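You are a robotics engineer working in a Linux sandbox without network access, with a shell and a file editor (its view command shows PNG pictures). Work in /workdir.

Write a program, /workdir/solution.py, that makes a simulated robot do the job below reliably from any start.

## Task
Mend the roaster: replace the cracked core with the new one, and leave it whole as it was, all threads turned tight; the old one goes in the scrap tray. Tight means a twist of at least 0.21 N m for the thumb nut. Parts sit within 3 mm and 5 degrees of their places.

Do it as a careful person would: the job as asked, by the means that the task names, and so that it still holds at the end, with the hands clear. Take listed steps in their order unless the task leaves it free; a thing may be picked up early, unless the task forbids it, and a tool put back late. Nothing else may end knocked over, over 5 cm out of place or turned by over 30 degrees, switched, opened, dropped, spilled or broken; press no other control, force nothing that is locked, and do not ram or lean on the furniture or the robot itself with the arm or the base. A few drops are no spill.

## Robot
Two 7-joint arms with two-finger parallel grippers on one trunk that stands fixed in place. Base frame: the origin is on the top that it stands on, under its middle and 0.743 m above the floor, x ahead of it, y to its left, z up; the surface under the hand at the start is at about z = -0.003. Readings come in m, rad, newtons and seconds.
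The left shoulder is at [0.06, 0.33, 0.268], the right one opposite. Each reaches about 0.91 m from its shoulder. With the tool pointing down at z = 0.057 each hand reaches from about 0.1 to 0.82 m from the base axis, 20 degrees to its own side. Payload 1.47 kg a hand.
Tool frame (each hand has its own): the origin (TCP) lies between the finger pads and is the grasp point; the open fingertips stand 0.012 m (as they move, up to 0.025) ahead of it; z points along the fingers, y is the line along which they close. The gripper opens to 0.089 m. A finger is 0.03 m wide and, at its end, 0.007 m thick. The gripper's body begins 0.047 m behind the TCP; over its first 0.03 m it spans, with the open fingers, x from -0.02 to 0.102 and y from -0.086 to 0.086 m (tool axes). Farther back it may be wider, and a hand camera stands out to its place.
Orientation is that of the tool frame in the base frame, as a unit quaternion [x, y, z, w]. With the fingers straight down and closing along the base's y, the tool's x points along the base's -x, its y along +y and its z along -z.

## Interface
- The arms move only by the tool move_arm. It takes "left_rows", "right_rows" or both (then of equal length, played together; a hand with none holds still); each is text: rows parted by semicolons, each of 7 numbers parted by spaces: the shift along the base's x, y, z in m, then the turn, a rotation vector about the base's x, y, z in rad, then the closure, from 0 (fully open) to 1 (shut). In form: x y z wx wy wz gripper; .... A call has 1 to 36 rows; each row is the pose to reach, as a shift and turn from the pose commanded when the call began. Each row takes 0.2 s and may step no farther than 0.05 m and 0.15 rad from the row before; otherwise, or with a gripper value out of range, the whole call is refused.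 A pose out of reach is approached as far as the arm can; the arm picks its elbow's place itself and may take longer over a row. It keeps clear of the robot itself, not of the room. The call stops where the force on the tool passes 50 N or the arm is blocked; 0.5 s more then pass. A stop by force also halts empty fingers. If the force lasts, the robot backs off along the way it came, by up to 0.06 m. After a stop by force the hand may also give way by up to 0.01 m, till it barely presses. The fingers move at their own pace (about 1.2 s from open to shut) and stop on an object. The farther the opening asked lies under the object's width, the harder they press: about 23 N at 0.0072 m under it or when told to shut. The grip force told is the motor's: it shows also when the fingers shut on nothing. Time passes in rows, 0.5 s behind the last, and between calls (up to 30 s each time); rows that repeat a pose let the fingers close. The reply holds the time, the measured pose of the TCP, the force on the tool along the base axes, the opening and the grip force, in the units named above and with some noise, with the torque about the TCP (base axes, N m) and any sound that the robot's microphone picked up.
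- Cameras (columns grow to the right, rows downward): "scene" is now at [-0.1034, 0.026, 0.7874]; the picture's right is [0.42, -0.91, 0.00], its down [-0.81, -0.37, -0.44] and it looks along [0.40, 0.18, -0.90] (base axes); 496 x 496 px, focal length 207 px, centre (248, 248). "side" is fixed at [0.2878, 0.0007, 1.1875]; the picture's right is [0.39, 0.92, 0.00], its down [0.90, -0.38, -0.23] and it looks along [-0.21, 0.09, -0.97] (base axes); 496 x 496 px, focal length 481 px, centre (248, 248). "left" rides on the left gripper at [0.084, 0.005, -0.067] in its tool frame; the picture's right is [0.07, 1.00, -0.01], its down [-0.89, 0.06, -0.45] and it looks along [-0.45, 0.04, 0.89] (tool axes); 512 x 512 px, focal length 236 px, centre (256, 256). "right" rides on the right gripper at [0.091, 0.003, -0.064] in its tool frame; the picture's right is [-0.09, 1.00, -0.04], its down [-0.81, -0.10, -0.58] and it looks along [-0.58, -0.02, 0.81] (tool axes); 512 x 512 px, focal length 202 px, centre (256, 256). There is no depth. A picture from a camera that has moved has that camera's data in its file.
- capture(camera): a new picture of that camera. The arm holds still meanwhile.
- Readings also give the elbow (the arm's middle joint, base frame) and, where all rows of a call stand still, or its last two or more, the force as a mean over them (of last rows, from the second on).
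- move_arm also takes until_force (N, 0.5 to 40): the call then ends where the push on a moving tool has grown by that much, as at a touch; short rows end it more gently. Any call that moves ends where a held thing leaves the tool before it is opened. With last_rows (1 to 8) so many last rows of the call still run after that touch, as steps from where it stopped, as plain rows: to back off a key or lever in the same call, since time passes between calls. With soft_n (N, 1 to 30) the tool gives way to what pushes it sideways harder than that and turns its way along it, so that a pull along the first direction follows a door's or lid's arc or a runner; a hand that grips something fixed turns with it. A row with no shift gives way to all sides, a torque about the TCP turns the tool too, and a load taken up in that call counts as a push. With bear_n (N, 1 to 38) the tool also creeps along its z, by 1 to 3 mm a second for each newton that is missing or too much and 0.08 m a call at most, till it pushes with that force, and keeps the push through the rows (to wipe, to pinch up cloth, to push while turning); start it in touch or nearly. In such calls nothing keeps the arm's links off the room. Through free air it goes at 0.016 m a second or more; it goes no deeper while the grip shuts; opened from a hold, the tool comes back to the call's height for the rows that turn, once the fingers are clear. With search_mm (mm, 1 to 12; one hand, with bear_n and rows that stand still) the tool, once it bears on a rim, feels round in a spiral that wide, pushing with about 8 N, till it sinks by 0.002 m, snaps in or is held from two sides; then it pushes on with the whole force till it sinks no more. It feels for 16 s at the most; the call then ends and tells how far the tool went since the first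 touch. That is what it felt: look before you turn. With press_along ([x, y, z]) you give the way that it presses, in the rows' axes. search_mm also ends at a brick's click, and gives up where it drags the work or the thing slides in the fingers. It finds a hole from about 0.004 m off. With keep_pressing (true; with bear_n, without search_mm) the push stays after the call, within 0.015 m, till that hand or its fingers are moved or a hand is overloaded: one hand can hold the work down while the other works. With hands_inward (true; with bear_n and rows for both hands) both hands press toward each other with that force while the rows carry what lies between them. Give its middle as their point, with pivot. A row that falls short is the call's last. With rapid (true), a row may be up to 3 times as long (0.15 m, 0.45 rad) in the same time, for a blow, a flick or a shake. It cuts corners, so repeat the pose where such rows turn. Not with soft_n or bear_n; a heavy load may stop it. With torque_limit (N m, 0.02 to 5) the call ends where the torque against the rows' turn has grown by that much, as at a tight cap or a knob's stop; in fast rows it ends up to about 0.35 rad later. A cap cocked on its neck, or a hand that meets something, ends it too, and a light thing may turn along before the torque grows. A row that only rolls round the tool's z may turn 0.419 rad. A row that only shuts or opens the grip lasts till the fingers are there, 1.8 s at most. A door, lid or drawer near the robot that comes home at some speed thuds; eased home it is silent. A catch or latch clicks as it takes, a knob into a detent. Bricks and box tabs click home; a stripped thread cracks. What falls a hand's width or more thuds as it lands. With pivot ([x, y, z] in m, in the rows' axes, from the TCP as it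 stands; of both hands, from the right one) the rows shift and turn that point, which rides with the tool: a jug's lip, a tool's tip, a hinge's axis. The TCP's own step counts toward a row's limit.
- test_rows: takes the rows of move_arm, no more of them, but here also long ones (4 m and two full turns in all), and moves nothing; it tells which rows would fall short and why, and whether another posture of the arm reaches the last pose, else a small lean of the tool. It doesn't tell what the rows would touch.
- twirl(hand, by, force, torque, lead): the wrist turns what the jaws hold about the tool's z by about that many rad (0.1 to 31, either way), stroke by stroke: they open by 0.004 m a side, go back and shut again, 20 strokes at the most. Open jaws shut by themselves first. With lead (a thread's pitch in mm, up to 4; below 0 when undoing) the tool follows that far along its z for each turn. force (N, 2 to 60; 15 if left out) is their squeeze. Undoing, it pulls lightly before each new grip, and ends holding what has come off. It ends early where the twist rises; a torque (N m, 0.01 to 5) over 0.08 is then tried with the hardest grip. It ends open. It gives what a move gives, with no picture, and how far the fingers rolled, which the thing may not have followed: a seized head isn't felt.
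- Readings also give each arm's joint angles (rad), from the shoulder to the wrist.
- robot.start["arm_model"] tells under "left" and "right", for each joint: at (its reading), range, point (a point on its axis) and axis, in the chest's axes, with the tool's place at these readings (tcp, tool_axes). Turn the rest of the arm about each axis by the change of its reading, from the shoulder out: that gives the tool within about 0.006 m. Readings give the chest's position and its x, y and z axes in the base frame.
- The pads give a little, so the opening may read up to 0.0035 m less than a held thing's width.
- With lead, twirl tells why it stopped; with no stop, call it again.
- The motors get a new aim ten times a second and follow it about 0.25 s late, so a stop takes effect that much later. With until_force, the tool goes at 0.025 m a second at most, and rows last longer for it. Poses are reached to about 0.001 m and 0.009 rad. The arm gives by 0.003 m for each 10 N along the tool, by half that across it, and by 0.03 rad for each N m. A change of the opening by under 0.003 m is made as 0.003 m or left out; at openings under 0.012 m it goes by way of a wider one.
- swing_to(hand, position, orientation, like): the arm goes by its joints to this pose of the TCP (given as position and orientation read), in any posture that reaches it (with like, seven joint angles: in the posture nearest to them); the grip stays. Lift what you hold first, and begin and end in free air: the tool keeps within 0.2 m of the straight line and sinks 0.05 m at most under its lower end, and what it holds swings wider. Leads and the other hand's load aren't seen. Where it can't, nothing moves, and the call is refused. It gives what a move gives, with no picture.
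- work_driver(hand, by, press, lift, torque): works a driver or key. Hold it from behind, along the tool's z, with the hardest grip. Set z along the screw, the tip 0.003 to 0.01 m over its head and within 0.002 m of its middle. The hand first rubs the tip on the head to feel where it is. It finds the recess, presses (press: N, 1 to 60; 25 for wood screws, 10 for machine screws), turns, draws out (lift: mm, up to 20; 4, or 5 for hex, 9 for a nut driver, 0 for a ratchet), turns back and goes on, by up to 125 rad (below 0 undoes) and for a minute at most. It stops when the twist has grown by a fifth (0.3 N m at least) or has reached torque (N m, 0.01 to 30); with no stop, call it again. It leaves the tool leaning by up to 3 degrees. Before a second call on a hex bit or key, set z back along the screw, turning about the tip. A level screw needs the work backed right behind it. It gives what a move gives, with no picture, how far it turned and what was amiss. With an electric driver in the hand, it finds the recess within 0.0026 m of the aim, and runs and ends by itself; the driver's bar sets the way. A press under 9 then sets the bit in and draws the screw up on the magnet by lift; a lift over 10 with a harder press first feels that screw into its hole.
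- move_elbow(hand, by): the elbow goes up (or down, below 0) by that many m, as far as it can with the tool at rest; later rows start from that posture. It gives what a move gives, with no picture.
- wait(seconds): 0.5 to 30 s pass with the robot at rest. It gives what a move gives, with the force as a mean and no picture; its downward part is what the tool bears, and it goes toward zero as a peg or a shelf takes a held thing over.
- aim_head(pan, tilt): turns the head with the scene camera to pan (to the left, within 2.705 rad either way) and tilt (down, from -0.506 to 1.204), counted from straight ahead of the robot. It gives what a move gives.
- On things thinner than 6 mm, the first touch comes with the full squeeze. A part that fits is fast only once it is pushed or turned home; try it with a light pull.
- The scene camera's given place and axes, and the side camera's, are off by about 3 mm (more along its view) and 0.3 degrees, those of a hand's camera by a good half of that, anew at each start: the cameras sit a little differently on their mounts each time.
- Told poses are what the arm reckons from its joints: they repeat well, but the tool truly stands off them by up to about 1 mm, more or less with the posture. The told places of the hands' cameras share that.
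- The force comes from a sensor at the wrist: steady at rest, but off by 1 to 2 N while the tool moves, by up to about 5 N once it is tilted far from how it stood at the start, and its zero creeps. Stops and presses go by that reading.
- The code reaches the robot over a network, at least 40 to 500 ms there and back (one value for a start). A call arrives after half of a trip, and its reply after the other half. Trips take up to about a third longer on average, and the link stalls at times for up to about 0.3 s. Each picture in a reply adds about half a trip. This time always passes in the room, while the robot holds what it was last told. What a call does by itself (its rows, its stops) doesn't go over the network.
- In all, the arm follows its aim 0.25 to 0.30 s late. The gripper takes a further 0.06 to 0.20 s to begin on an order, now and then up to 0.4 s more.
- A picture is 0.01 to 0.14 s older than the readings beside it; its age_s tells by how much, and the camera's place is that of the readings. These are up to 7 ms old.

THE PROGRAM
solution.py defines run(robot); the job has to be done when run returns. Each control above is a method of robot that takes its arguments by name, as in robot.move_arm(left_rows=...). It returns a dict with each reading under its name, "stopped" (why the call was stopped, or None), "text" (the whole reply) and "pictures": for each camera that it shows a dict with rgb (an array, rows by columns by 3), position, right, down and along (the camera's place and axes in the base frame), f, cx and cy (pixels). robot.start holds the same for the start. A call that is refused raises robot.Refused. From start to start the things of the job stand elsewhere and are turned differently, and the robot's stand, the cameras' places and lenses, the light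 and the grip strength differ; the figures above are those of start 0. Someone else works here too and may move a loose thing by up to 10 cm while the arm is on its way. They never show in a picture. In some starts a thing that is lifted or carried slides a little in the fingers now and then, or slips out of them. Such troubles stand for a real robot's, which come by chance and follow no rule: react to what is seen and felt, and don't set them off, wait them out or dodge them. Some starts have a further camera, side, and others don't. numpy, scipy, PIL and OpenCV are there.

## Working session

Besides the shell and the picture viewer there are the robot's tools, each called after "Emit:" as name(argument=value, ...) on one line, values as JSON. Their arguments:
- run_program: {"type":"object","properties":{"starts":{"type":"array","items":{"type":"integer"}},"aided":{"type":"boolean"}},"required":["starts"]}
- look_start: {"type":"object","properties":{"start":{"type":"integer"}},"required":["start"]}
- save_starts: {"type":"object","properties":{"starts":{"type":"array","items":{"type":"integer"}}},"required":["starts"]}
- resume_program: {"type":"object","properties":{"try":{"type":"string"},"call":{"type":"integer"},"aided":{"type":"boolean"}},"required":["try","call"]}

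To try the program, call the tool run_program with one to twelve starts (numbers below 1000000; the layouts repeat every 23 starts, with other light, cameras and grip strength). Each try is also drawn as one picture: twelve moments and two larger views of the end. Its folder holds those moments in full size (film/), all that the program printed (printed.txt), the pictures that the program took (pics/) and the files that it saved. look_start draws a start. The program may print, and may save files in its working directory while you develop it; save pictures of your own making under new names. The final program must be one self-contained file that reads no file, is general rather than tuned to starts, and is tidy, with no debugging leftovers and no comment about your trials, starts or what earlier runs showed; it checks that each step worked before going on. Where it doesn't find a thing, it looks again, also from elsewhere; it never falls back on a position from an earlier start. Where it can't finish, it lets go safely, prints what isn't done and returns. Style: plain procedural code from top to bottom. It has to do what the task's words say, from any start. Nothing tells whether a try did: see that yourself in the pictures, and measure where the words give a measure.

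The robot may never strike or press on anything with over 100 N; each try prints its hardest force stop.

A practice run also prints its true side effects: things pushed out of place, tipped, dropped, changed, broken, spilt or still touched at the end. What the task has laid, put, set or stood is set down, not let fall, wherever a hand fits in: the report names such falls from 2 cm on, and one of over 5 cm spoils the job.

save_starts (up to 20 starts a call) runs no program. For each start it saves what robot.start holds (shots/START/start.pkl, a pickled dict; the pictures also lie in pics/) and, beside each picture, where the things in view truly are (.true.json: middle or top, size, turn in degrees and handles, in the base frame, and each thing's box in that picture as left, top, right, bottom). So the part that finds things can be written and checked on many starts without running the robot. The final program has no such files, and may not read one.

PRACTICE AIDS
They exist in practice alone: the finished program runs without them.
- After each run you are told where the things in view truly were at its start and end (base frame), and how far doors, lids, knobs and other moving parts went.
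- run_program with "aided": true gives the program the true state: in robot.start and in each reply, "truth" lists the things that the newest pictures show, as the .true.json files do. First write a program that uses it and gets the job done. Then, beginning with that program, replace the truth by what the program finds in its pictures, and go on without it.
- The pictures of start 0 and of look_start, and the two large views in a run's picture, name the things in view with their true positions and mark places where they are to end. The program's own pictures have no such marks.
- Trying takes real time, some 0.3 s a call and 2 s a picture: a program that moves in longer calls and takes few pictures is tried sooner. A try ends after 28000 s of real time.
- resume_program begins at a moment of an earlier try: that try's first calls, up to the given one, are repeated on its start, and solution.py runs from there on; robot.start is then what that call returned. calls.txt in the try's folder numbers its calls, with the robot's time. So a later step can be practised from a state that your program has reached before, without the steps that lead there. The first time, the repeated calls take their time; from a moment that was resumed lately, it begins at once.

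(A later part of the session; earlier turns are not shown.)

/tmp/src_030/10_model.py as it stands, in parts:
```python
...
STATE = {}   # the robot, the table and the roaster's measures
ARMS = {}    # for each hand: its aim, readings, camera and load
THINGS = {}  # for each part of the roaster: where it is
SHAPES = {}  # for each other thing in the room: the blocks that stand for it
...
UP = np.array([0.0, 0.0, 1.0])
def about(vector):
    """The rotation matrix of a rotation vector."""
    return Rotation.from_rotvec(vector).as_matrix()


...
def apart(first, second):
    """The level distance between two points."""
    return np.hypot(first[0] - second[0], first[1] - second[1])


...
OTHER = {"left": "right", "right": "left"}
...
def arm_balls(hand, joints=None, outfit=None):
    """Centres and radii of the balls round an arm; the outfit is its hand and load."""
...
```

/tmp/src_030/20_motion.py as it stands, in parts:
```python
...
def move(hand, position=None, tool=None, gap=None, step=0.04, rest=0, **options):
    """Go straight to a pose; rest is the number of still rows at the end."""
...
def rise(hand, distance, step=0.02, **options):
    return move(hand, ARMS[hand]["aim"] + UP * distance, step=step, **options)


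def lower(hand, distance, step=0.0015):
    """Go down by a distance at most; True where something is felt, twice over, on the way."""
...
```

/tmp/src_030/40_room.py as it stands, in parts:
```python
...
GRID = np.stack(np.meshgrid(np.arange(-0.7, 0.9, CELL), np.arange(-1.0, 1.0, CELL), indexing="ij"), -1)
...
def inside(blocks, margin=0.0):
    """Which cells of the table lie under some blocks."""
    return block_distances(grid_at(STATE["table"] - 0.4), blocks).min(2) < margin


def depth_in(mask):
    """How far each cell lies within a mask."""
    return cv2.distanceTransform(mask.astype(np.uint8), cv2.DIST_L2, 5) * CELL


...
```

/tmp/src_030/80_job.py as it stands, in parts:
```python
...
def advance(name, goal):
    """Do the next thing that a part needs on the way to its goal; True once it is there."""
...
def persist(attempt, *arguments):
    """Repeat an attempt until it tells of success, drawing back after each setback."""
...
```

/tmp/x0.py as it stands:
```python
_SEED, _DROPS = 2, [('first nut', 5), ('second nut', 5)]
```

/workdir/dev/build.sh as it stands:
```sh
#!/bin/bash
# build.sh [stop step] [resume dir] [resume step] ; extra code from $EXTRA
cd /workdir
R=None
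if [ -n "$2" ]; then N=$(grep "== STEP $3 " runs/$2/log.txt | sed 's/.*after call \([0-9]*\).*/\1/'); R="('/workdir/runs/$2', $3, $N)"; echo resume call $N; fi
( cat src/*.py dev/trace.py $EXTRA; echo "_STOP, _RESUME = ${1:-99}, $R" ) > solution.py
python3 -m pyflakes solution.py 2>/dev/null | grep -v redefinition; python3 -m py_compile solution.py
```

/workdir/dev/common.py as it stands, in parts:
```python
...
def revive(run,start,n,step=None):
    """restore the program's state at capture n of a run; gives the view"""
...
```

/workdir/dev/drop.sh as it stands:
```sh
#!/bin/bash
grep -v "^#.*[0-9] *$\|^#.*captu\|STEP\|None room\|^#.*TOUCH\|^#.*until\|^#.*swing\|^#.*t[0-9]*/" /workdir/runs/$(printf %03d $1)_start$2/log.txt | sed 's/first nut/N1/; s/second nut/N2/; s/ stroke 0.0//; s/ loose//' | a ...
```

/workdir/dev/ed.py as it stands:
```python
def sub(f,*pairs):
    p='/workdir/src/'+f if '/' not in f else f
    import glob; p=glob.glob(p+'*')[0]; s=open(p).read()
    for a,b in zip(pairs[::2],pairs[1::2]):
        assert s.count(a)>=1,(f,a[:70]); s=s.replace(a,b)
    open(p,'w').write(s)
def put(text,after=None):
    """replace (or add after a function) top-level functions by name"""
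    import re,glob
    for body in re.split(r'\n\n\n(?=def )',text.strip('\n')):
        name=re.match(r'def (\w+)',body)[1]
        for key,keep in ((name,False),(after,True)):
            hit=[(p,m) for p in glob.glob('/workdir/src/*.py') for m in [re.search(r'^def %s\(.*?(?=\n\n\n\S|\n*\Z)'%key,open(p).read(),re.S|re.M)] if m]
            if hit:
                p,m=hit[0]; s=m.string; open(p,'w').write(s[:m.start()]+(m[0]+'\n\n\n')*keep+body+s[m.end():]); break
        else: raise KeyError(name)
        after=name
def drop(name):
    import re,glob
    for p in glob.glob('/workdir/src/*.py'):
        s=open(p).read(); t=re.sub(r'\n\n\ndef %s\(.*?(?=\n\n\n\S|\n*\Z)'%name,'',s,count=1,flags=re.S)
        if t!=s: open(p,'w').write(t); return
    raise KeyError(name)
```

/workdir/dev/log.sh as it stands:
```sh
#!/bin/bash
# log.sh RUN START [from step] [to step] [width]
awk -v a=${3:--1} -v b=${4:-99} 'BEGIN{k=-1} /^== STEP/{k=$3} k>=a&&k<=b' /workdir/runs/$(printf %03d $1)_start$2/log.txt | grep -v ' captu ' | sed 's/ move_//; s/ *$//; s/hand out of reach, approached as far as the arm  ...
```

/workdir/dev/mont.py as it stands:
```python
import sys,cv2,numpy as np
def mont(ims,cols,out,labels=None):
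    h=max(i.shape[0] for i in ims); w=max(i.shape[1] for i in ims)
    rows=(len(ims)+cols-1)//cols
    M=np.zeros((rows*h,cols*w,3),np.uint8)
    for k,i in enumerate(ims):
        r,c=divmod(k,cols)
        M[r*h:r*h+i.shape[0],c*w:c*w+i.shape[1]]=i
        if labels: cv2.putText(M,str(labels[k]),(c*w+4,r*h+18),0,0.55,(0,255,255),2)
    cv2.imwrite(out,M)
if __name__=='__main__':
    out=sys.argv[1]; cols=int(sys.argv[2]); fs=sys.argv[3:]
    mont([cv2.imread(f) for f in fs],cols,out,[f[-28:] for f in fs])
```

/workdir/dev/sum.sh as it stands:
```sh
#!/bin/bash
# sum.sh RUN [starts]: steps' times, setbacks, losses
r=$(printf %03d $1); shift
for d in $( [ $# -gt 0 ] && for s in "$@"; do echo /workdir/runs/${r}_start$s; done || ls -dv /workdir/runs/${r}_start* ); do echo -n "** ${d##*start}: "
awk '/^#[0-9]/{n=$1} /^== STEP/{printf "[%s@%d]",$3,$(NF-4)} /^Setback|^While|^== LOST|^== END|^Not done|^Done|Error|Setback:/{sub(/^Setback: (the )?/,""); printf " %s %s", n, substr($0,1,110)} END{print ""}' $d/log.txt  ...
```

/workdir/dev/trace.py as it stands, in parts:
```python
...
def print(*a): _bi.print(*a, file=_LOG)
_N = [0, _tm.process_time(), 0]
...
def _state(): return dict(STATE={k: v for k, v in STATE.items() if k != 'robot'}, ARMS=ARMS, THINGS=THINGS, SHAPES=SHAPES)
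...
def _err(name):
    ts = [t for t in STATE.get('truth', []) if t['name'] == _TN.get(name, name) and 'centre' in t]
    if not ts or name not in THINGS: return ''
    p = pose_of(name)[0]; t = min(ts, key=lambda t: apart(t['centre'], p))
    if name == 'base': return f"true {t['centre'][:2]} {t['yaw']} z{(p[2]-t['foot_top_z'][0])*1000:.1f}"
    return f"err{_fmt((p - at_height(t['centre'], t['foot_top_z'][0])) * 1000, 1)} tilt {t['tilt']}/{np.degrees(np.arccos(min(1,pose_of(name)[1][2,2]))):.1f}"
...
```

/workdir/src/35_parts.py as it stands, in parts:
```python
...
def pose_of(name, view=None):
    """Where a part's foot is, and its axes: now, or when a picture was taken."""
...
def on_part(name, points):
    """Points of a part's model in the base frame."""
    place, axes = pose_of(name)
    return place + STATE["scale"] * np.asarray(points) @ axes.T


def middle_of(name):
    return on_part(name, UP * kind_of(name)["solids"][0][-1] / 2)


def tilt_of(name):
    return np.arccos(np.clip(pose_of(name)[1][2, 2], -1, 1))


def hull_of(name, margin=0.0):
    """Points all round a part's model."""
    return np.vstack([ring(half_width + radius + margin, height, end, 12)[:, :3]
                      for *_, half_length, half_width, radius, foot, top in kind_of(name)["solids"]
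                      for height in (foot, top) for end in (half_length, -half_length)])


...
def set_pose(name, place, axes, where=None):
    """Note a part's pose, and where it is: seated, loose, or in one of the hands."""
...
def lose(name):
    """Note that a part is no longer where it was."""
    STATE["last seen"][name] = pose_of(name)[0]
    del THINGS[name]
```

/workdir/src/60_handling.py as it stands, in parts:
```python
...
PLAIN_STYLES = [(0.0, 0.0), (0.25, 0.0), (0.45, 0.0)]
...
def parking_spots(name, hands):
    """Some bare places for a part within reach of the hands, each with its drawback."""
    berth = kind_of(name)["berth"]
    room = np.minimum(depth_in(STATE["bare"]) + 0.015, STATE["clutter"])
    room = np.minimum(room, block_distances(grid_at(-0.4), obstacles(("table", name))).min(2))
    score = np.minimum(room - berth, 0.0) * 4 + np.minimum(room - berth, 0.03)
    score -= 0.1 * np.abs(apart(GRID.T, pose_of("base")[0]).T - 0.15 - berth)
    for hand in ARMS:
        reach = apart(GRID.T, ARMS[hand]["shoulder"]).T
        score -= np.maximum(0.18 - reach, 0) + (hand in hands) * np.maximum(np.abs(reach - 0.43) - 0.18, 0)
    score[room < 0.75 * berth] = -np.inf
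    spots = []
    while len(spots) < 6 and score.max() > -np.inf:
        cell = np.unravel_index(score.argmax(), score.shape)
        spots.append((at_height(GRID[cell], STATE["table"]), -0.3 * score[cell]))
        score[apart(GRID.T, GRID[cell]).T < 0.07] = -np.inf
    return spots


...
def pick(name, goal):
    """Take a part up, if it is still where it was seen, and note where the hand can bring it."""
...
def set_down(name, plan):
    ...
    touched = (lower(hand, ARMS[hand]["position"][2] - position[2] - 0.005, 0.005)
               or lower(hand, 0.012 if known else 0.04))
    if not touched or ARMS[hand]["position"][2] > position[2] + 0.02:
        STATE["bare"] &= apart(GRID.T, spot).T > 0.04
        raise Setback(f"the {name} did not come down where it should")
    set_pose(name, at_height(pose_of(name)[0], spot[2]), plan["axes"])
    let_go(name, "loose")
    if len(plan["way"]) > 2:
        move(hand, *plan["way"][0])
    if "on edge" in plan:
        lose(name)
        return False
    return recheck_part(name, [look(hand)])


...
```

```bash
cd /workdir && dev/drop.sh 31 3 130 | head -120
```

```text
== DROP N1 0
  plan left room 0.025 lean 0.45 [0.295,0.045,-0.003]
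== LOST N1 [0.275,0.046,0.063] [([-0.004, -0.155, 0.005], 0), ([0.279, 0.046, 0.069], 40)]
   find N1 True [0.2728,0.0456,-0.0028] err[0.8,-0.4,0.2] tilt 0/0.0
== RECOVERED True err[0.7,-0.3,0.4] tilt 0/0.0
== DROP N1 1
  plan left room 0.025 lean 0.45 [0.273,0.046,-0.003]
== LOST N1 [0.247,0.046,0.061] [([-0.004, -0.155, 0.005], 0), ([0.253, 0.046, 0.066], 51)]
   find N1 False  
   fallen N1 None  
   find N1 False  
   fallen N1 None  err[-3.3,-1.,8.2] tilt 22/26.1
Setback: no hand can get at the N1.
Setback: no hand can get at the N1.
Setback: no hand can get at the N1.
Setback: no hand can get at the N1.
Setback: no hand can get at the N1.
Setback: no hand can get at the N1.
Setback: no hand can get at the N1.
Setback: no hand can get at the N1.
== RECOVERED False err[-3.3,-1.,8.2] tilt 22/26.1
== DROP N2 0
  plan left room 0.025 lean 0.45 [-0.005,-0.155,-0.003]
== LOST N2 [-0.021,-0.171,0.077] [([-0.017, -0.167, 0.083], 47), ([0.235, 0.048, 0.008], 22)]
   find N2 True [-0.0249,-0.1788,-0.0028] err[1.1,-0.8,0.2] tilt 0/0.0
== RECOVERED True err[1.,-0.8,0.4] tilt 0/0.0
== DROP N2 1
  plan left room 0.025 lean 0.45 [-0.025,-0.179,-0.003]
== LOST N2 [-0.045,-0.186,0.055] [([-0.041, -0.184, 0.061], 38), ([0.235, 0.048, 0.008], 22)]
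   find N2 True [-0.0478,-0.1875,-0.0026] err[-0.8,-0.5,0.4] tilt 0/0.0
== RECOVERED True err[-0.7,-0.5,0.6] tilt 0/0.0
== DROP N2 2
  plan left room 0.025 lean 0.45 [-0.048,-0.187,-0.002]
== LOST N2 [-0.063,-0.202,0.073] [([-0.059, -0.198, 0.08], 40), ([0.235, 0.048, 0.008], 22)]
#327 597.1 move_ l [-0.049,-0.1889,0.0991] y-2.36 F[0.,0.9,-0.1] Mz0.04 g0.0889/0   {'heard': 'thud, thud, thud, thud'}
   find N2 False  
   fallen N2 None  
   find N2 False  
   fallen N2 None  
  plan left room 0.025 lean 0.32 [0.189,-0.097,0.165]
   fit N2 0.27 d[0.,0.,0.] 
== LOST N2 [0.189,-0.097,0.165] []
   find N2 False  
   find N2 False  
   fallen N2 None  
   find N2 False  
   fallen N2 None  
Setback: no hand can get at the N2.
Setback: no hand can get at the N2.
Setback: no hand can get at the N2.
Setback: no hand can get at the N2.
Setback: no hand can get at the N2.
Setback: no hand can get at the N2.
Setback: no hand can get at the N2.
Setback: no hand can get at the N2.
== RECOVERED False 
```

```bash
cd /workdir && grep -H "== LOST" runs/0[01]*/log.txt runs/02[0-4]*/log.txt | cut -c1-200 | head -40; ls -d runs/01[2-9]* | tr '\n' ' '
```

```text
runs/019_start13/log.txt:== LOST second nut [0.245,0.025,0.072] [([0.2, -0.09, 0.183], 0), ([0.265, 0.019, 0.009], 89)]
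runs/019_start2/log.txt:== LOST lid [0.203,0.13,0.087] [([0.212, 0.108, 0.014], 0)]
runs/019_start2/log.txt:== LOST second nut [0.19,-0.063,0.168] [([0.115, 0.279, 0.009], 90), ([0.188, -0.204, 0.167], 0)]
runs/019_start3/log.txt:== LOST lid [0.296,0.179,0.004] [([0.295, 0.179, 0.016], 0)]
runs/019_start3/log.txt:== LOST second nut [0.335,0.015,0.069] []
runs/019_start3/log.txt:== LOST second nut [0.286,0.026,-0.005] []
runs/024_start3/log.txt:== LOST jacket [0.193,-0.127,0.028] [([0.194, -0.127, 0.111], 0)]
runs/012_start2 runs/013_start1 runs/013_start17 runs/014_start0 runs/014_start13 runs/014_start17 runs/014_start21 runs/014_start3 runs/014_start9 runs/015_start1 runs/015_start17 runs/017_start3 runs/018_start0 runs/018_start1 runs/018_start13 runs/018_start17 runs/018_start2 runs/018_start21 runs/018_start3 runs/018_start7 runs/019_start0 runs/019_start13 runs/019_start2 runs/019_start3 
```

```bash
cd /workdir && cat > dev/x_lay.py <<'E'
def _lay(name, turn, height):
    PLAIN_STYLES.reverse()
    try: persist(lambda: (pick(name, 'aside') if name in THINGS else advance(name, 'aside')) or THINGS.get(name, {}).get('where') in ARMS)
    finally: PLAIN_STYLES.reverse()
    hand = THINGS[name]['where']; arm = ARMS[hand]; back = arm['aim'], arm['aimed tool']
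    move(hand, arm['aim'], about(arm['tool'][:, 1] * turn) @ arm['aimed tool'])
    lower(hand, on_part(name, hull_of(name))[:, 2].min() - STATE['table'] - height, 0.005)
    lose(name); move(hand, gap=arm['gap'] + 0.015); rise(hand, 0.07); move(hand, *back)
def _settled(name):
    if name in THINGS and THINGS[name]['where'] == 'loose' and tilt_of(name) < 0.1: return True
    return advance(name, 'aside')
def do_step(k):
    for name, turn, flip in _LAYS:
        print('== DROP', name, turn, flip); k += 1; _pk.dump(_state(), open('step%02d.pkl' % k, 'wb')); print(f"== STEP {k} x x after call {_N[0]} t")
        try: _lay(name, turn, 0.004)
        except (Setback, KeyError) as e: print('== drop failed', e); break
        if flip:
            persist(lambda: advance(name, 'aside') or name in THINGS)
            m = middle_of(name); p, a = pose_of(name); R = about(UP * np.pi); set_pose(name, m + R @ (p - m), R @ a)
        ok = persist(_settled, name); print('== RECOVERED', ok, _err(name))
        if not ok: break
    raise SystemExit
E
cat > /tmp/e.py <<'E'
exec(open('/workdir/dev/ed.py').read())
sub('60','''    for hand in ARMS:
        reach = apart(GRID.T''','''    score -= 0.5 * np.maximum(0.16 - depth_in(inside(SHAPES["table"], -0.3)), 0)
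    for hand in ARMS:
        reach = apart(GRID.T''')
E
python3 /tmp/e.py
echo "_LAYS = [('first nut', 1.4, 0), ('first nut', 0.78, 0), ('first nut', 1.4, 1), ('second nut', 1.4, 0)]" > /tmp/x0.py; EXTRA="/tmp/x0.py dev/x_lay.py" dev/build.sh 99 019_start3 4
```

```text
resume call 203
```

Emit:
resume_program(try="019_start3", call=203, aided=true)

```text
start 3: the program ran to its end; ended at 688 s after 171 calls; force stops 0; side effects: none; picture: runs/032_start3/film.png
truly, at the start (base frame, m): roaster base middle [0.187, -0.129, 0.091], turned -65.0 degrees; new core middle [0.052, 0.123, 0.061], turned -75.0 degrees; roaster jacket middle [0.193, -0.127, 0.111], turned -65.0 degrees; clamp yoke middle [0.193, -0.127, 0.167], turned -65.0 degrees; roaster lid middle [0.193, -0.127, 0.205], turned -65.0 degrees; thumb nut middle [0.16, -0.059, 0.181], turned -65.0 degrees; thumb nut middle [0.225, -0.194, 0.181], turned -65.0 degrees; scrap tray top [0.157, -0.508, 0.001], turned -80.0 degrees; leaflet middle [0.451, -0.252, 0.122], turned -97.0 degrees; scrap tray middle [0.157, -0.508, 0.011], turned -80.0 degrees
truly, at the end (base frame, m):
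```

```bash
cd /workdir; dev/drop.sh 32 3 130 | head -120
```

```text
== DROP N1 1.4 0
  plan left room 0.025 lean 0.45 [0.295,0.045,-0.003]
== LOST N1 [0.263,0.046,0.016] [([-0.004, -0.155, 0.005], 0), ([0.271, 0.047, 0.019], 80)]
   find N1 False  
   fallen N1 None  err[-8.1,-0.8,19.] tilt 90/89.5
  plan left room 0.025 lean 1.14 [0.265,0.049,0.011]
   fit N1 0.70 d[0.5,-0.4,0.8] err[-7.6,-1.2,19.8] tilt 90/90.3
   fit N1 0.72 d[0.6,0.3,1.1] err[-7.,-0.9,20.9] tilt 90/91.8
  plan left midway room 0.002 lean 1.05 [0.31,0.035,-0.003]
   fit lid 0.64 d[0.,0.,0.] err[-0.6,0.7,-0.3] tilt 0/0.0
   fit N1 left 0.72 d[0.3,0.1,-1.5] err[0.5,7.7,18.3] tilt 63/65.3
== LOST N1 [0.311,0.042,-0.003] [([-0.004, -0.155, 0.005], 0), ([0.311, 0.042, 0.005], 0)]
   find N1 True [0.3118,0.0421,-0.003] err[0.8,0.1,0.] tilt 0/0.0
== RECOVERED True err[0.8,0.,0.1] tilt 0/0.0
== DROP N1 0.78 0
  plan left room 0.025 lean 0.45 [0.312,0.042,-0.003]
== LOST N1 [0.311,0.019,0.007] [([-0.004, -0.155, 0.005], 0), ([0.311, 0.025, 0.012], 44)]
   find N1 True [0.3107,0.0154,-0.0029] err[0.7,0.4,0.1] tilt 0/0.0
== RECOVERED True err[0.7,0.3,0.2] tilt 0/0.0
== DROP N1 1.4 1
  plan left room 0.025 lean 0.45 [0.311,0.015,-0.003]
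== LOST N1 [0.278,0.015,0.016] [([-0.004, -0.155, 0.005], 0), ([0.285, 0.015, 0.018], 80)]
   find N1 False  
   fallen N1 None  err[-8.2,0.3,18.9] tilt 90/89.6
  plan left room 0.018 lean 1.14 [0.296,0.014,0.011]
   fit N1 0.69 d[3.4,-0.2,2.8] err[11.5,0.3,21.6] tilt 90/91.0
   fit N1 0.65 d[0.8,0.,-0.2] err[12.3,0.3,21.4] tilt 90/92.6
  plan left midway room 0.016 lean 1.14 stroke -0.0 [0.38,0.04,-0.003]
   fit N1 left 0.54 d[0.1,-0.,-1.7] err[-11.2,-0.5,16.6] tilt 117/65.4
   fit N1 left 0.56 d[1.6,0.,-0.3] err[-9.7,-0.4,17.9] tilt 117/63.4
   fit N1 left 0.55 d[0.1,0.,0.] err[-9.6,-0.4,17.9] tilt 117/63.2
   fit N1 left 0.58 d[0.7,0.,1.4] err[-8.7,-0.4,17.1] tilt 117/55.7
   fit N1 left 0.54 d[-0.2,0.,-0.7] err[-8.9,-0.4,16.4] tilt 117/56.1
   fit N1 left 0.61 d[1.5,0.2,-3.] err[-11.1,-0.3,18.1] tilt 117/70.8
   fit N1 left 0.64 d[0.1,-0.,0.] err[-11.,-0.4,18.2] tilt 117/70.4
   fit N1 left 0.57 d[1.3,-0.1,0.2] err[-5.8,-0.5,13.7] tilt 117/38.7
   fit N1 left 0.57 d[0.2,0.,0.1] err[-5.7,-0.5,13.8] tilt 117/38.4
   fit N1 left 0.47 d[0.3,-0.2,-6.8] err[-13.1,-0.7,17.3] tilt 117/89.7
   fit N1 left 0.40 d[-0.1,-0.,-0.1] err[-13.2,-0.7,17.2] tilt 117/89.9
   fit N1 left 0.49 d[-1.,0.1,-4.2] err[-5.4,-0.2,7.7] tilt 117/26.1
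   fit N1 left 0.50 d[-0.1,0.,-0.2] err[-5.4,-0.2,7.5] tilt 117/25.8
   fit N1 left 0.46 d[0.5,-0.1,-9.3] err[-12.9,-0.6,18.] tilt 117/95.2
   fit N1 left 0.44 d[-0.,-0.,-0.3] err[-13.,-0.6,17.8] tilt 117/95.6
   fit N1 0.67 d[2.6,-1.1,-0.4] 
== RECOVERED True 
== DROP N2 1.4 0
  plan left room 0.025 lean 0.45 [-0.005,-0.155,-0.003]
   fit N2 0.93 d[0.3,1.1,-0.1] 
   fit N2 0.83 d[-0.1,-0.5,0.7] 
== LOST N2 [-0.028,-0.179,0.017] []
   find N2 False  
   fallen N2 None  
  plan right room 0.013 lean 1.16 [-0.023,-0.181,0.012]
   fit N2 0.82 d[-0.7,1.4,-0.4] 
   fit N2 0.73 d[0.1,0.2,0.3] 
  plan right midway room 0.005 lean 1.16 stroke -0.0 [0.295,0.005,-0.003]
   fit yoke 0.73 d[0.,0.,0.] 
   fit N1 0.55 d[0.,0.,0.] 
   fit lid 0.67 d[0.,0.,0.] 
   fit N2 right 0.70 d[0.2,0.1,-1.2] 
   fit N2 0.91 d[0.2,0.6,-0.1] 
== RECOVERED True 
```

```bash
cd /workdir && cat > /tmp/e.py <<'E'
exec(open('/workdir/dev/ed.py').read())
sub('60','''        move(hand, *plan["way"][0])
    if "on edge" in plan:
''','''        move(hand, *plan["way"][0])
    if len(plan["way"]) > 2 or "on edge" in plan:
''')
E
python3 /tmp/e.py; dev/build.sh
```

```text
(no output)
```

Emit:
run_program(starts=[2,5,7,13,17,21], aided=true)

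```text
start 2: the program ran to its end; ended at 135 s after 70 calls; force stops 0; side effects: none; picture: runs/033_start2/film.png
truly, at the start (base frame, m): roaster base middle [0.173, -0.145, 0.084], turned -78.0 degrees; new core middle [-0.011, 0.139, 0.056], turned -69.0 degrees; roaster jacket middle [0.179, -0.144, 0.103], turned -78.0 degrees; clamp yoke middle [0.179, -0.144, 0.155], turned -78.0 degrees; roaster lid middle [0.179, -0.144, 0.19], turned -78.0 degrees; thumb nut middle [0.164, -0.075, 0.168], turned -78.0 degrees; thumb nut middle [0.194, -0.212, 0.168], turned -78.0 degrees; scrap tray top [0.215, -0.467, 0.001], turned -89.0 degrees; leaflet middle [0.413, -0.057, 0.119], turned -71.0 degrees
truly, at the end (base frame, m): roaster base middle [0.174, -0.146, 0.084], turned -77.0 degrees; new core middle [-0.011, 0.139, 0.056], turned -69.0 degrees; roaster jacket middle [0.179, -0.144, 0.103], turned -77.0 degrees; clamp yoke middle [0.179, -0.144, 0.155], turned -77.0 degrees; roaster lid middle [0.179, -0.144, 0.19], turned -77.0 degrees; thumb nut middle [0.163, -0.076, 0.168], turned -77.0 degrees; thumb nut middle [0.345, -0.166, 0.006], turned -35.0 degrees; scrap tray top [0.215, -0.467, 0.001], turned -89.0 degrees; leaflet middle [0.413, -0.057, 0.119], turned -71.0 degrees; scrap tray middle [0.215, -0.467, 0.013], turned -89.0 degrees

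start 5: the program ran to its end; ended at 262 s after 159 calls; force stops 0; side effects: none; picture: runs/033_start5/film.png
truly, at the start (base frame, m): roaster base middle [0.113, -0.139, 0.081], turned -86.0 degrees; new core middle [0.167, 0.149, 0.054], turned -41.0 degrees; roaster jacket middle [0.118, -0.139, 0.1], turned -86.0 degrees; clamp yoke middle [0.118, -0.139, 0.153], turned -86.0 degrees; roaster lid middle [0.118, -0.139, 0.187], turned -86.0 degrees; thumb nut middle [0.113, -0.069, 0.165], turned -86.0 degrees; thumb nut middle [0.123, -0.208, 0.165], turned -86.0 degrees; scrap tray top [0.252, -0.493, -0.001], turned -80.0 degrees; leaflet middle [0.515, -0.052, 0.129], turned -79.0 degrees
truly, at the end (base frame, m): roaster base middle [0.109, -0.152, 0.081], turned -88.0 degrees; new core middle [0.167, 0.149, 0.054], turned -41.0 degrees; roaster jacket middle [0.115, -0.152, 0.1], turned -87.0 degrees; clamp yoke middle [0.115, -0.152, 0.153], turned -88.0 degrees; roaster lid middle [0.116, -0.151, 0.187], turned -34.0 degrees; thumb nut middle [0.113, -0.082, 0.165], turned -88.0 degrees; thumb nut middle [0.128, -0.191, 0.165], turned -41.0 degrees; scrap tray top [0.252, -0.493, -0.001], turned -80.0 degrees; leaflet middle [0.515, -0.052, 0.129], turned -79.0 degrees; scrap tray middle [0.252, -0.493, 0.01], turned -80.0 degrees

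start 7: the program ran to its end; ended at 2043 s after 1282 calls; force stops 0; side effects: none; picture: runs/033_start7/film.png
truly, at the start (base frame, m): roaster base middle [0.19, -0.113, 0.092], turned -72.0 degrees; new core middle [0.054, 0.166, 0.06], turned -109.0 degrees; roaster jacket middle [0.196, -0.111, 0.114], turned -72.0 degrees; clamp yoke middle [0.196, -0.111, 0.173], turned -72.0 degrees; roaster lid middle [0.196, -0.111, 0.213], turned -72.0 degrees; thumb nut middle [0.172, -0.035, 0.188], turned -72.0 degrees; thumb nut middle [0.22, -0.187, 0.188], turned -72.0 degrees; scrap tray top [0.184, -0.518, -0.003], turned -71.0 degrees; leaflet middle [0.482, -0.132, 0.125], turned -91.0 degrees
truly, at the end (base frame, m): roaster base middle [0.188, -0.112, 0.092], turned -72.0 degrees; new core middle [0.195, -0.111, 0.093], turned 180.0 degrees; roaster jacket middle [0.194, -0.11, 0.114], turned -118.0 degrees; clamp yoke middle [0.195, -0.11, 0.174], turned -73.0 degrees; roaster lid middle [0.194, -0.111, 0.213], turned -29.0 degrees; thumb nut middle [0.17, -0.034, 0.189], turned -49.0 degrees; thumb nut middle [0.219, -0.186, 0.188], turned 26.0 degrees; cracked core middle [0.186, -0.518, 0.065], turned -158.0 degrees; scrap tray top [0.184, -0.518, -0.003], turned -71.0 degrees; scrap tray middle [0.184, -0.518, 0.009], turned -71.0 degrees

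start 13: the program ran to its end; ended at 249 s after 150 calls; force stops 0; side effects: none; picture: runs/033_start13/film.png
truly, at the start (base frame, m): roaster base middle [0.172, -0.162, 0.091], turned -107.0 degrees; new core middle [0.004, 0.176, 0.06], turned -44.0 degrees; roaster jacket middle [0.178, -0.164, 0.112], turned -107.0 degrees; clamp yoke middle [0.178, -0.164, 0.17], turned -107.0 degrees; roaster lid middle [0.178, -0.164, 0.209], turned -107.0 degrees; thumb nut middle [0.2, -0.09, 0.184], turned -107.0 degrees; thumb nut middle [0.156, -0.238, 0.184], turned -107.0 degrees; scrap tray top [0.126, -0.533, -0.001], turned -89.0 degrees; leaflet middle [0.444, -0.108, 0.123], turned -101.0 degrees; scrap tray middle [0.126, -0.533, 0.009], turned -89.0 degrees
truly, at the end (base frame, m): roaster base middle [0.172, -0.162, 0.091], turned -107.0 degrees; new core middle [0.004, 0.176, 0.06], turned -44.0 degrees; roaster jacket middle [0.178, -0.164, 0.112], turned -107.0 degrees; clamp yoke middle [0.178, -0.164, 0.17], turned -107.0 degrees; roaster lid middle [0.178, -0.164, 0.209], turned -107.0 degrees; thumb nut middle [0.226, 0.029, 0.003], turned 147.0 degrees; thumb nut middle [0.156, -0.238, 0.184], turned -107.0 degrees; scrap tray top [0.126, -0.533, -0.001], turned -89.0 degrees; leaflet middle [0.444, -0.108, 0.123], turned -101.0 degrees; scrap tray middle [0.126, -0.533, 0.009], turned -89.0 degrees

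start 17: the program ran to its end; ended at 1707 s after 1009 calls; force stops 0; side effects: none; picture: runs/033_start17/film.png
truly, at the start (base frame, m): roaster base middle [0.108, -0.156, 0.079], turned -106.0 degrees; new core middle [0.152, 0.2, 0.051], turned -59.0 degrees; roaster jacket middle [0.114, -0.158, 0.098], turned -106.0 degrees; clamp yoke middle [0.114, -0.158, 0.151], turned -106.0 degrees; roaster lid middle [0.114, -0.158, 0.185], turned -106.0 degrees; thumb nut middle [0.133, -0.091, 0.163], turned -106.0 degrees; thumb nut middle [0.095, -0.225, 0.163], turned -106.0 degrees; scrap tray top [0.038, -0.561, -0.004], turned -85.0 degrees; leaflet middle [0.363, -0.212, 0.12], turned -107.0 degrees; scrap tray middle [0.038, -0.561, 0.007], turned -85.0 degrees; wire basket middle [0.46, 0.145, 0.048], turned -83.0 degrees
truly, at the end (base frame, m): roaster base middle [0.107, -0.156, 0.079], turned -107.0 degrees; new core middle [0.112, -0.158, 0.08], turned -99.0 degrees; roaster jacket middle [0.113, -0.158, 0.098], turned -17.0 degrees; clamp yoke middle [0.113, -0.158, 0.151], turned -107.0 degrees; roaster lid middle [0.112, -0.157, 0.185], turned 141.0 degrees; thumb nut middle [0.133, -0.091, 0.164], turned -82.0 degrees; thumb nut middle [0.092, -0.225, 0.164], turned -90.0 degrees; cracked core middle [0.028, -0.562, 0.055], turned 128.0 degrees; scrap tray top [0.038, -0.561, -0.004], turned -85.0 degrees; leaflet middle [0.363, -0.212, 0.12], turned -107.0 degrees

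start 21: the program ran to its end; ended at 1513 s after 1044 calls; force stops 0; side effects: none; picture: runs/033_start21/film.png
truly, at the start (base frame, m): roaster base middle [0.104, -0.157, 0.085], turned 84.0 degrees; new core middle [0.135, -0.451, 0.058], turned 118.0 degrees; roaster jacket middle [0.098, -0.156, 0.104], turned 84.0 degrees; clamp yoke middle [0.098, -0.156, 0.156], turned 84.0 degrees; roaster lid middle [0.098, -0.156, 0.191], turned 84.0 degrees; thumb nut middle [0.091, -0.226, 0.169], turned 84.0 degrees; thumb nut middle [0.105, -0.087, 0.169], turned 84.0 degrees; scrap tray top [0.058, 0.184, 0.003], turned 99.0 degrees
truly, at the end (base frame, m): roaster base middle [0.103, -0.157, 0.085], turned 84.0 degrees; new core middle [0.098, -0.157, 0.086], turned -21.0 degrees; roaster jacket middle [0.097, -0.157, 0.104], turned 81.0 degrees; clamp yoke middle [0.097, -0.157, 0.156], turned 84.0 degrees; roaster lid middle [0.097, -0.158, 0.191], turned -52.0 degrees; thumb nut middle [0.09, -0.226, 0.169], turned 14.0 degrees; thumb nut middle [0.104, -0.087, 0.169], turned 46.0 degrees; cracked core middle [0.057, 0.183, 0.061], turned -59.0 degrees; scrap tray top [0.058, 0.184, 0.003], turned 99.0 degrees; scrap tray middle [0.058, 0.184, 0.013], turned 99.0 degrees
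```

```bash
cd /workdir; dev/sum.sh 33
```

```text
** 2: [0@12] #59 first nut has left the right hand. #59 == LOST first nut [0.34,-0.31,0.085] [([0.163, -0.076, 0.168], 0), ([0.34, -0.311, 0.093], 0)] #68 no hand can get at the first nut. #68 no hand can get at the first nut. #68 no hand can get at the first nut. #68 no hand can get at the first nut. #68 no hand can get at the first nut. #68 no hand can get at the first nut. #68 no hand can get at the first nut. #70 Not done: take the first nut off; take the second nut off; take the lid off; take the yoke off; take the jacke #70 == END t 134.9
** 5: [0@18] #90 first nut has left the right hand. #90 == LOST first nut [0.122,-0.209,0.181] [([0.113, -0.082, 0.165], 0), ([0.121, -0.209, 0.187], 90)] #109 fingers met something above the first nut. #117 fingers met something above the first nut. #125 fingers met something above the first nut. #133 fingers met something above the first nut. #141 fingers met something above the first nut. #149 fingers met something above the first nut. #157 fingers met something above the first nut. #159 Not done: take the first nut off; take the second nut off; take the lid off; take the yoke off; take the jacke #159 == END t 262.0
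** 7: [0@25][1@142][2@255][3@292][4@326][5@368][6@402][7@452][8@499][9@545][10@576][11@686] #477 second nut does not run down its thread. #553 swing_to was refused: it found no way there; nothing moved. #661 second nut does not run down its thread. #756 second nut does not run down its thread. #852 second nut does not run down its thread. #952 second nut does not run down its thread.[12@1755][13@1821][14@1866][15@2007] #1281 Done: the roaster is mended. #1281 == END t 2042.9
** 13: [0@21][1@135] #81 fingers did not close on the second nut. #90 fingers did not close on the second nut. #99 fingers did not close on the second nut. #108 fingers did not close on the second nut. #117 fingers did not close on the second nut. #128 fingers did not close on the second nut. #137 fingers did not close on the second nut. #146 fingers did not close on the second nut. #150 Not done: take the second nut off; take the lid off; take the yoke off; take the jacket off; put the cracked c #150 == END t 248.5
** 17: [0@12][1@124][2@483][3@518][4@557][5@611][6@649][7@701][8@744][9@783][10@819][11@917] #629 swing_to was refused: it found no way there; nothing moved.[12@1619] #942 fingers did not close on the second nut. #951 fingers did not close on the second nut. #960 fingers did not close on the second nut. #969 fingers did not close on the second nut. #978 fingers did not close on the second nut. #987 fingers did not close on the second nut. #996 fingers did not close on the second nut. #1005 fingers did not close on the second nut. #1008 Not done: run the second nut home; tighten the first nut; tighten the second nut; tighten the first nut. #1008 == END t 1707.2
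** 21: [0@34][1@150][2@541][3@573][4@615][5@653][6@683][7@759][8@800][9@839] #554 left arm finds no clear route with the lid.[10@883][11@972][12@1248][13@1373][14@1423][15@1458] #1044 Done: the roaster is mended. #1044 == END t 1512.5
```

```bash
cd /workdir && dev/log.sh 33 13 1 1 | head -32; echo; dev/log.sh 33 17 12 12 | head -24
```

```text
== STEP 1 second nut aside after call 71 t 135.1 scale 1.0641 table -0.0058
  plan left seated room 0.004 lean 0.00 stroke 2.1 [0.155,-0.238,0.176]
#72 138.7 swing r [0.4416,-0.3171,0.5037] y-2.07 F[-0.2,-0.3,0.4] Mz0.01 g0.0888/0 q[1.49,-0.42,-0.99,1.37,-0.38,1.98,2.45] dq0.06
#73 140.1 swing l [0.2251,0.0288,0.1674] y1.55 F[0.2,-0.3,0.] Mz-0.01 g0.0384/0 q[0.63,-0.39,0.42,2.57,0.2,0.93,2.46] dq0.01
#74 142.8 swing l [0.1554,-0.2384,0.343] y-0.39 F[0.,0.,-0.4] Mz-0.01 g0.0384/0 q[1.63,0.39,-0.31,1.22,0.12,1.55,0.94] dq0.04
#75 144.2 swing l [0.1551,-0.2385,0.2635] y-0.39 F[-0.2,-0.1,-0.5] Mz0.0 g0.0384/0 q[1.64,0.36,-0.29,1.48,0.1,1.31,0.95] dq0.06
   fit base+ seated 0.77 d[-0.,0.7,0.3] true [0.172, -0.162] -107.0 z-0.6
   fit second nut seated 0.87 d[0.1,-0.3,0.] err[-0.5,0.3,-0.] tilt 0/0.0
#77 146.0 l [0.1558,-0.2377,0.2493] y-0.39 F[0.,-0.2,-0.2] Mz0.0 g0.0384/0   {'left OOR': 'row 1 (row 1: the arm would meet the other arm; short by 0.017 m and 0.0 rad)'}
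   fit base+ seated 0.76 d[-0.,0.1,0.1] true [0.172, -0.162] -107.0 z-0.5
   fit second nut seated 0.86 d[0.1,-0.1,0.] err[-0.5,0.3,0.] tilt 0/0.0
#79 147.9 l [0.1557,-0.2377,0.249] y-0.39 F[-0.2,-0.1,-0.2] Mz0.0 g0.0384/0   {'left OOR': 'row 1 (row 1: the arm would meet the other arm; short by 0.018 m and 0.0 rad)'
#80 148.9 l [0.1557,-0.2377,0.249] y-0.39 F[0.1,-0.2,0.] Mz0.0 g0.0384/0 until=3.0  {'left OOR': 'row 1 (row 1: the arm would meet the other arm; short by 0.004 m and 0.0
#81 150.6 l [0.1557,-0.2377,0.2489] y-0.39 F[-0.1,-0.1,-0.1] Mz0.0 g0.0/17
Setback: the fingers did not close on the second nut.
#82 152.1 l [0.1557,-0.2377,0.2489] y-0.39 F[-0.1,-0.1,-0.1] Mz0.0 g0.014/0
#83 154.5 l [0.1557,-0.2376,0.2488] y-0.39 F[-0.1,-0.2,-0.1] Mz0.0 g0.038/0
  plan left seated room 0.004 lean 0.00 stroke 2.1 [0.155,-0.237,0.176]
#84 157.9 swing l cpu2.3 [0.1556,-0.2378,0.2638] y-0.39 F[-0.1,0.,0.] Mz-0.01 g0.038/0 q[1.63,0.36,-0.28,1.49,0.1,1.31,0.95] dq0.00
   fit base+ seated 0.78 d[0.2,0.2,0.2] true [0.172, -0.162] -107.0 z-0.3
   fit second nut seated 0.90 d[0.1,-0.,0.] err[-0.3,0.6,0.2] tilt 0/0.0
#86 159.6 l [0.1558,-0.2372,0.2475] y-0.39 F[0.,-0.3,-0.5] Mz0.0 g0.038/0   {'left OOR': 'row 1 (row 1: the arm would meet the other arm; short by 0.016 m and 0.0 rad)'}
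   fit base+ seated 0.75 d[-0.1,-0.2,0.] true [0.172, -0.162] -107.0 z-0.3
   fit second nut seated 0.87 d[0.1,-0.,0.] err[-0.4,0.4,0.3] tilt 0/0.0
#88 161.5 l [0.1556,-0.2373,0.2476] y-0.39 F[-0.2,-0.2,0.1] Mz0.0 g0.038/0   {'left OOR': 'row 1 (row 1: the arm would meet the other arm; short by 0.016 m and 0.0 rad)'}
#89 162.5 l [0.1556,-0.2373,0.2476] y-0.39 F[-0.1,-0.2,0.1] Mz0.0 g0.038/0 until=3.0  {'left OOR': 'row 1 (row 1: the arm would meet the other arm; short by 0.004 m and 0
#90 164.2 l [0.1556,-0.2373,0.2475] y-0.39 F[-0.1,-0.2,0.] Mz0.0 g0.0/17
Setback: the fingers did not close on the second nut.
#91 165.7 l [0.1556,-0.2373,0.2475] y-0.39 F[-0.1,-0.2,0.] Mz0.0 g0.014/0
#92 168.1 l [0.1556,-0.2373,0.2475] y-0.39 F[-0.1,-0.1,0.1] Mz0.0 g0.038/0
  plan left seated room 0.004 lean 0.00 stroke 2.1 [0.155,-0.237,0.176]
#93 171.4 swing l cpu2.3 [0.1558,-0.2376,0.2647] y-0.39 F[0.,-0.4,-0.1] Mz0.0 g0.038/0 q[1.62,0.36,-0.28,1.49,0.1,1.31,0.95] dq0.01

== STEP 12 second nut snug after call 935 t 1619.4 scale 0.9593 table -0.0088
  plan left seated room 0.007 lean 0.48 stroke -1.0 [0.091,-0.225,0.157]
#936 1622.8 swing l [0.0897,-0.2228,0.2494] y2.36 F[1.,-0.3,0.1] Mz-0.05 g0.0381/0 q[0.34,0.26,1.38,2.,-0.82,0.93,-1.78] dq0.01
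   fit base+ seated 0.66 d[1.1,-0.1,0.] true [0.107, -0.156] -107.0 z3.9
   fit second nut seated 0.77 d[0.3,0.,0.] err[0.7,-0.8,-0.8] tilt 0/0.0
#938 1624.5 l [0.0892,-0.2231,0.2433] y2.36 F[1.3,-0.3,0.2] Mz-0.06 g0.0381/0   {'left OOR': 'row 1 (row 1: the arm would meet the other arm; short by 0.03 m and 0.0 rad)
   fit base+ seated 0.63 d[-0.1,-0.2,0.1] true [0.107, -0.156] -107.0 z4.0
   fit second nut seated 0.79 d[0.2,0.,0.] err[0.7,-0.9,-0.7] tilt 0/0.0
#940 1626.2 l [0.0892,-0.223,0.2434] y2.36 F[1.3,-0.4,0.1] Mz-0.07 g0.0381/0   {'left OOR': 'row 1 (row 1: the arm would meet the other arm; short by 0.03 m and 0.0 rad)'
#941 1627.1 l [0.0892,-0.223,0.2433] y2.36 F[1.4,-0.3,0.1] Mz-0.06 g0.0381/0 until=3.0  {'left OOR': 'row 1 (row 1: the arm would meet the other arm; short by 0.003 m and
#942 1628.7 l [0.0895,-0.223,0.2423] y2.36 F[1.4,-0.3,0.2] Mz-0.07 g0.0/23
Setback: the fingers did not close on the second nut.
#943 1630.4 l [0.0895,-0.223,0.2423] y2.36 F[1.4,-0.3,0.2] Mz-0.08 g0.0141/0
#944 1632.4 l [0.0895,-0.223,0.2423] y2.36 F[1.4,-0.3,0.2] Mz-0.08 g0.0381/0
  plan left seated room 0.007 lean 0.48 stroke -1.0 [0.092,-0.225,0.157]
#945 1633.5 swing l [0.0901,-0.2228,0.2489] y2.36 F[1.2,-0.4,0.1] Mz-0.05 g0.0381/0 q[0.34,0.26,1.38,2.01,-0.82,0.93,-1.79] dq0.00
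   fit base+ seated 0.66 d[-0.1,-0.1,0.2] true [0.107, -0.156] -107.0 z4.1
   fit second nut seated 0.80 d[0.,-0.,0.] err[0.5,-1.,-0.5] tilt 0/0.0
#947 1635.1 l [0.0903,-0.2231,0.2447] y2.36 F[1.3,-0.3,0.1] Mz-0.07 g0.0381/0   {'left OOR': 'row 1 (row 1: the arm would meet the other arm; short by 0.031 m and 0.0 rad
   fit base+ seated 0.64 d[-0.,0.1,0.] true [0.107, -0.156] -107.0 z4.1
   fit second nut seated 0.81 d[0.1,-0.,0.] err[0.5,-1.,-0.5] tilt 0/0.0
#949 1636.8 l [0.0904,-0.223,0.2448] y2.36 F[1.2,-0.2,0.2] Mz-0.07 g0.0381/0   {'left OOR': 'row 1 (row 1: the arm would meet the other arm; short by 0.031 m and 0.0 rad)
#950 1637.8 l [0.0904,-0.223,0.2448] y2.36 F[1.2,-0.2,0.2] Mz-0.07 g0.0381/0 until=3.0  {'left OOR': 'row 1 (row 1: the arm would meet the other arm; short by 0.004 m and
#951 1639.4 l [0.0904,-0.223,0.2448] y2.36 F[1.2,-0.2,0.2] Mz-0.07 g0.0/23
```

```bash
cd /workdir && cat > dev/t_meet.py <<'E'
exec(open('/workdir/dev/common.py').read())
import re,os
def pairs(h):
    c,r=arm_balls(h); o,ro=arm_balls(OTHER[h]); g=cdist(c[0],o[0])-r[:,None]-ro
    k=np.dstack(np.unravel_index(np.argsort(g.ravel())[:4],g.shape))[0]
    return ' '.join(f'{i}-{j}:{g[i,j]*1000:.0f}' for i,j in k)
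for f in sorted(glob.glob('/workdir/runs/'+sys.argv[1]+'/log.txt')):
    d=os.path.dirname(f); run,st=int(d.split('/')[-1][:3]),int(d.split('start')[-1]); last=None
    for l in open(f):
        m=re.match(r'#(\d+) \S+ \S+ ([lr]) (\S+).*would meet ([^;]*)',l)
        if m and os.path.exists(f'{d}/c{int(m[1])+1:03d}.pkl'):
            p=np.array(eval(m[3]))
            if last is not None and np.linalg.norm(p-last)<0.01: continue
            last=p
            try: revive(run,st,int(m[1])+1)
            except Exception as e: continue
            h={'l':'left','r':'right'}[m[2]]
            print(run,st,m[1],h,m[4],pairs(h),ARMS[h]['joints'].round(2),ARMS[OTHER[h]]['joints'].round(2))
E
python3 dev/t_meet.py '0[1-3]*' | head -30; grep -c "would meet" runs/0[1-3]*/log.txt | grep -v ":0"
```

```text
19 13 622 left the other arm 38-5:26 30-5:31 40-5:33 36-5:42 [-0.84 -0.73  1.84  1.51  0.71  1.44  2.94] [-2.59  1.47 -2.15  1.71  1.37  2.13  2.35]
33 13 77 left the other arm 37-5:27 39-5:29 30-5:32 35-5:45 [ 1.64  0.36 -0.29  1.52  0.1   1.27  0.94] [ 1.49 -0.42 -0.99  1.37 -0.37  1.98  2.45]
33 17 757 left the other arm 40-5:25 30-5:29 38-5:31 42-5:34 [ 0.4   0.2   1.29  2.03 -0.76  0.87 -1.82] [ 2.58 -0.86  0.57  2.26  0.42  1.65  0.8 ]
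33 21 817 left the other arm 30-5:14 37-5:17 39-4:22 39-5:22 [ 1.56  0.36 -0.28  1.7   0.62  1.24  1.18] [ 1.94 -1.02 -1.2   1.38 -1.05  1.99  2.34]
runs/019_start13/log.txt:11
runs/029_start3/log.txt:1
runs/033_start13/log.txt:18
runs/033_start17/log.txt:27
runs/033_start21/log.txt:1
```

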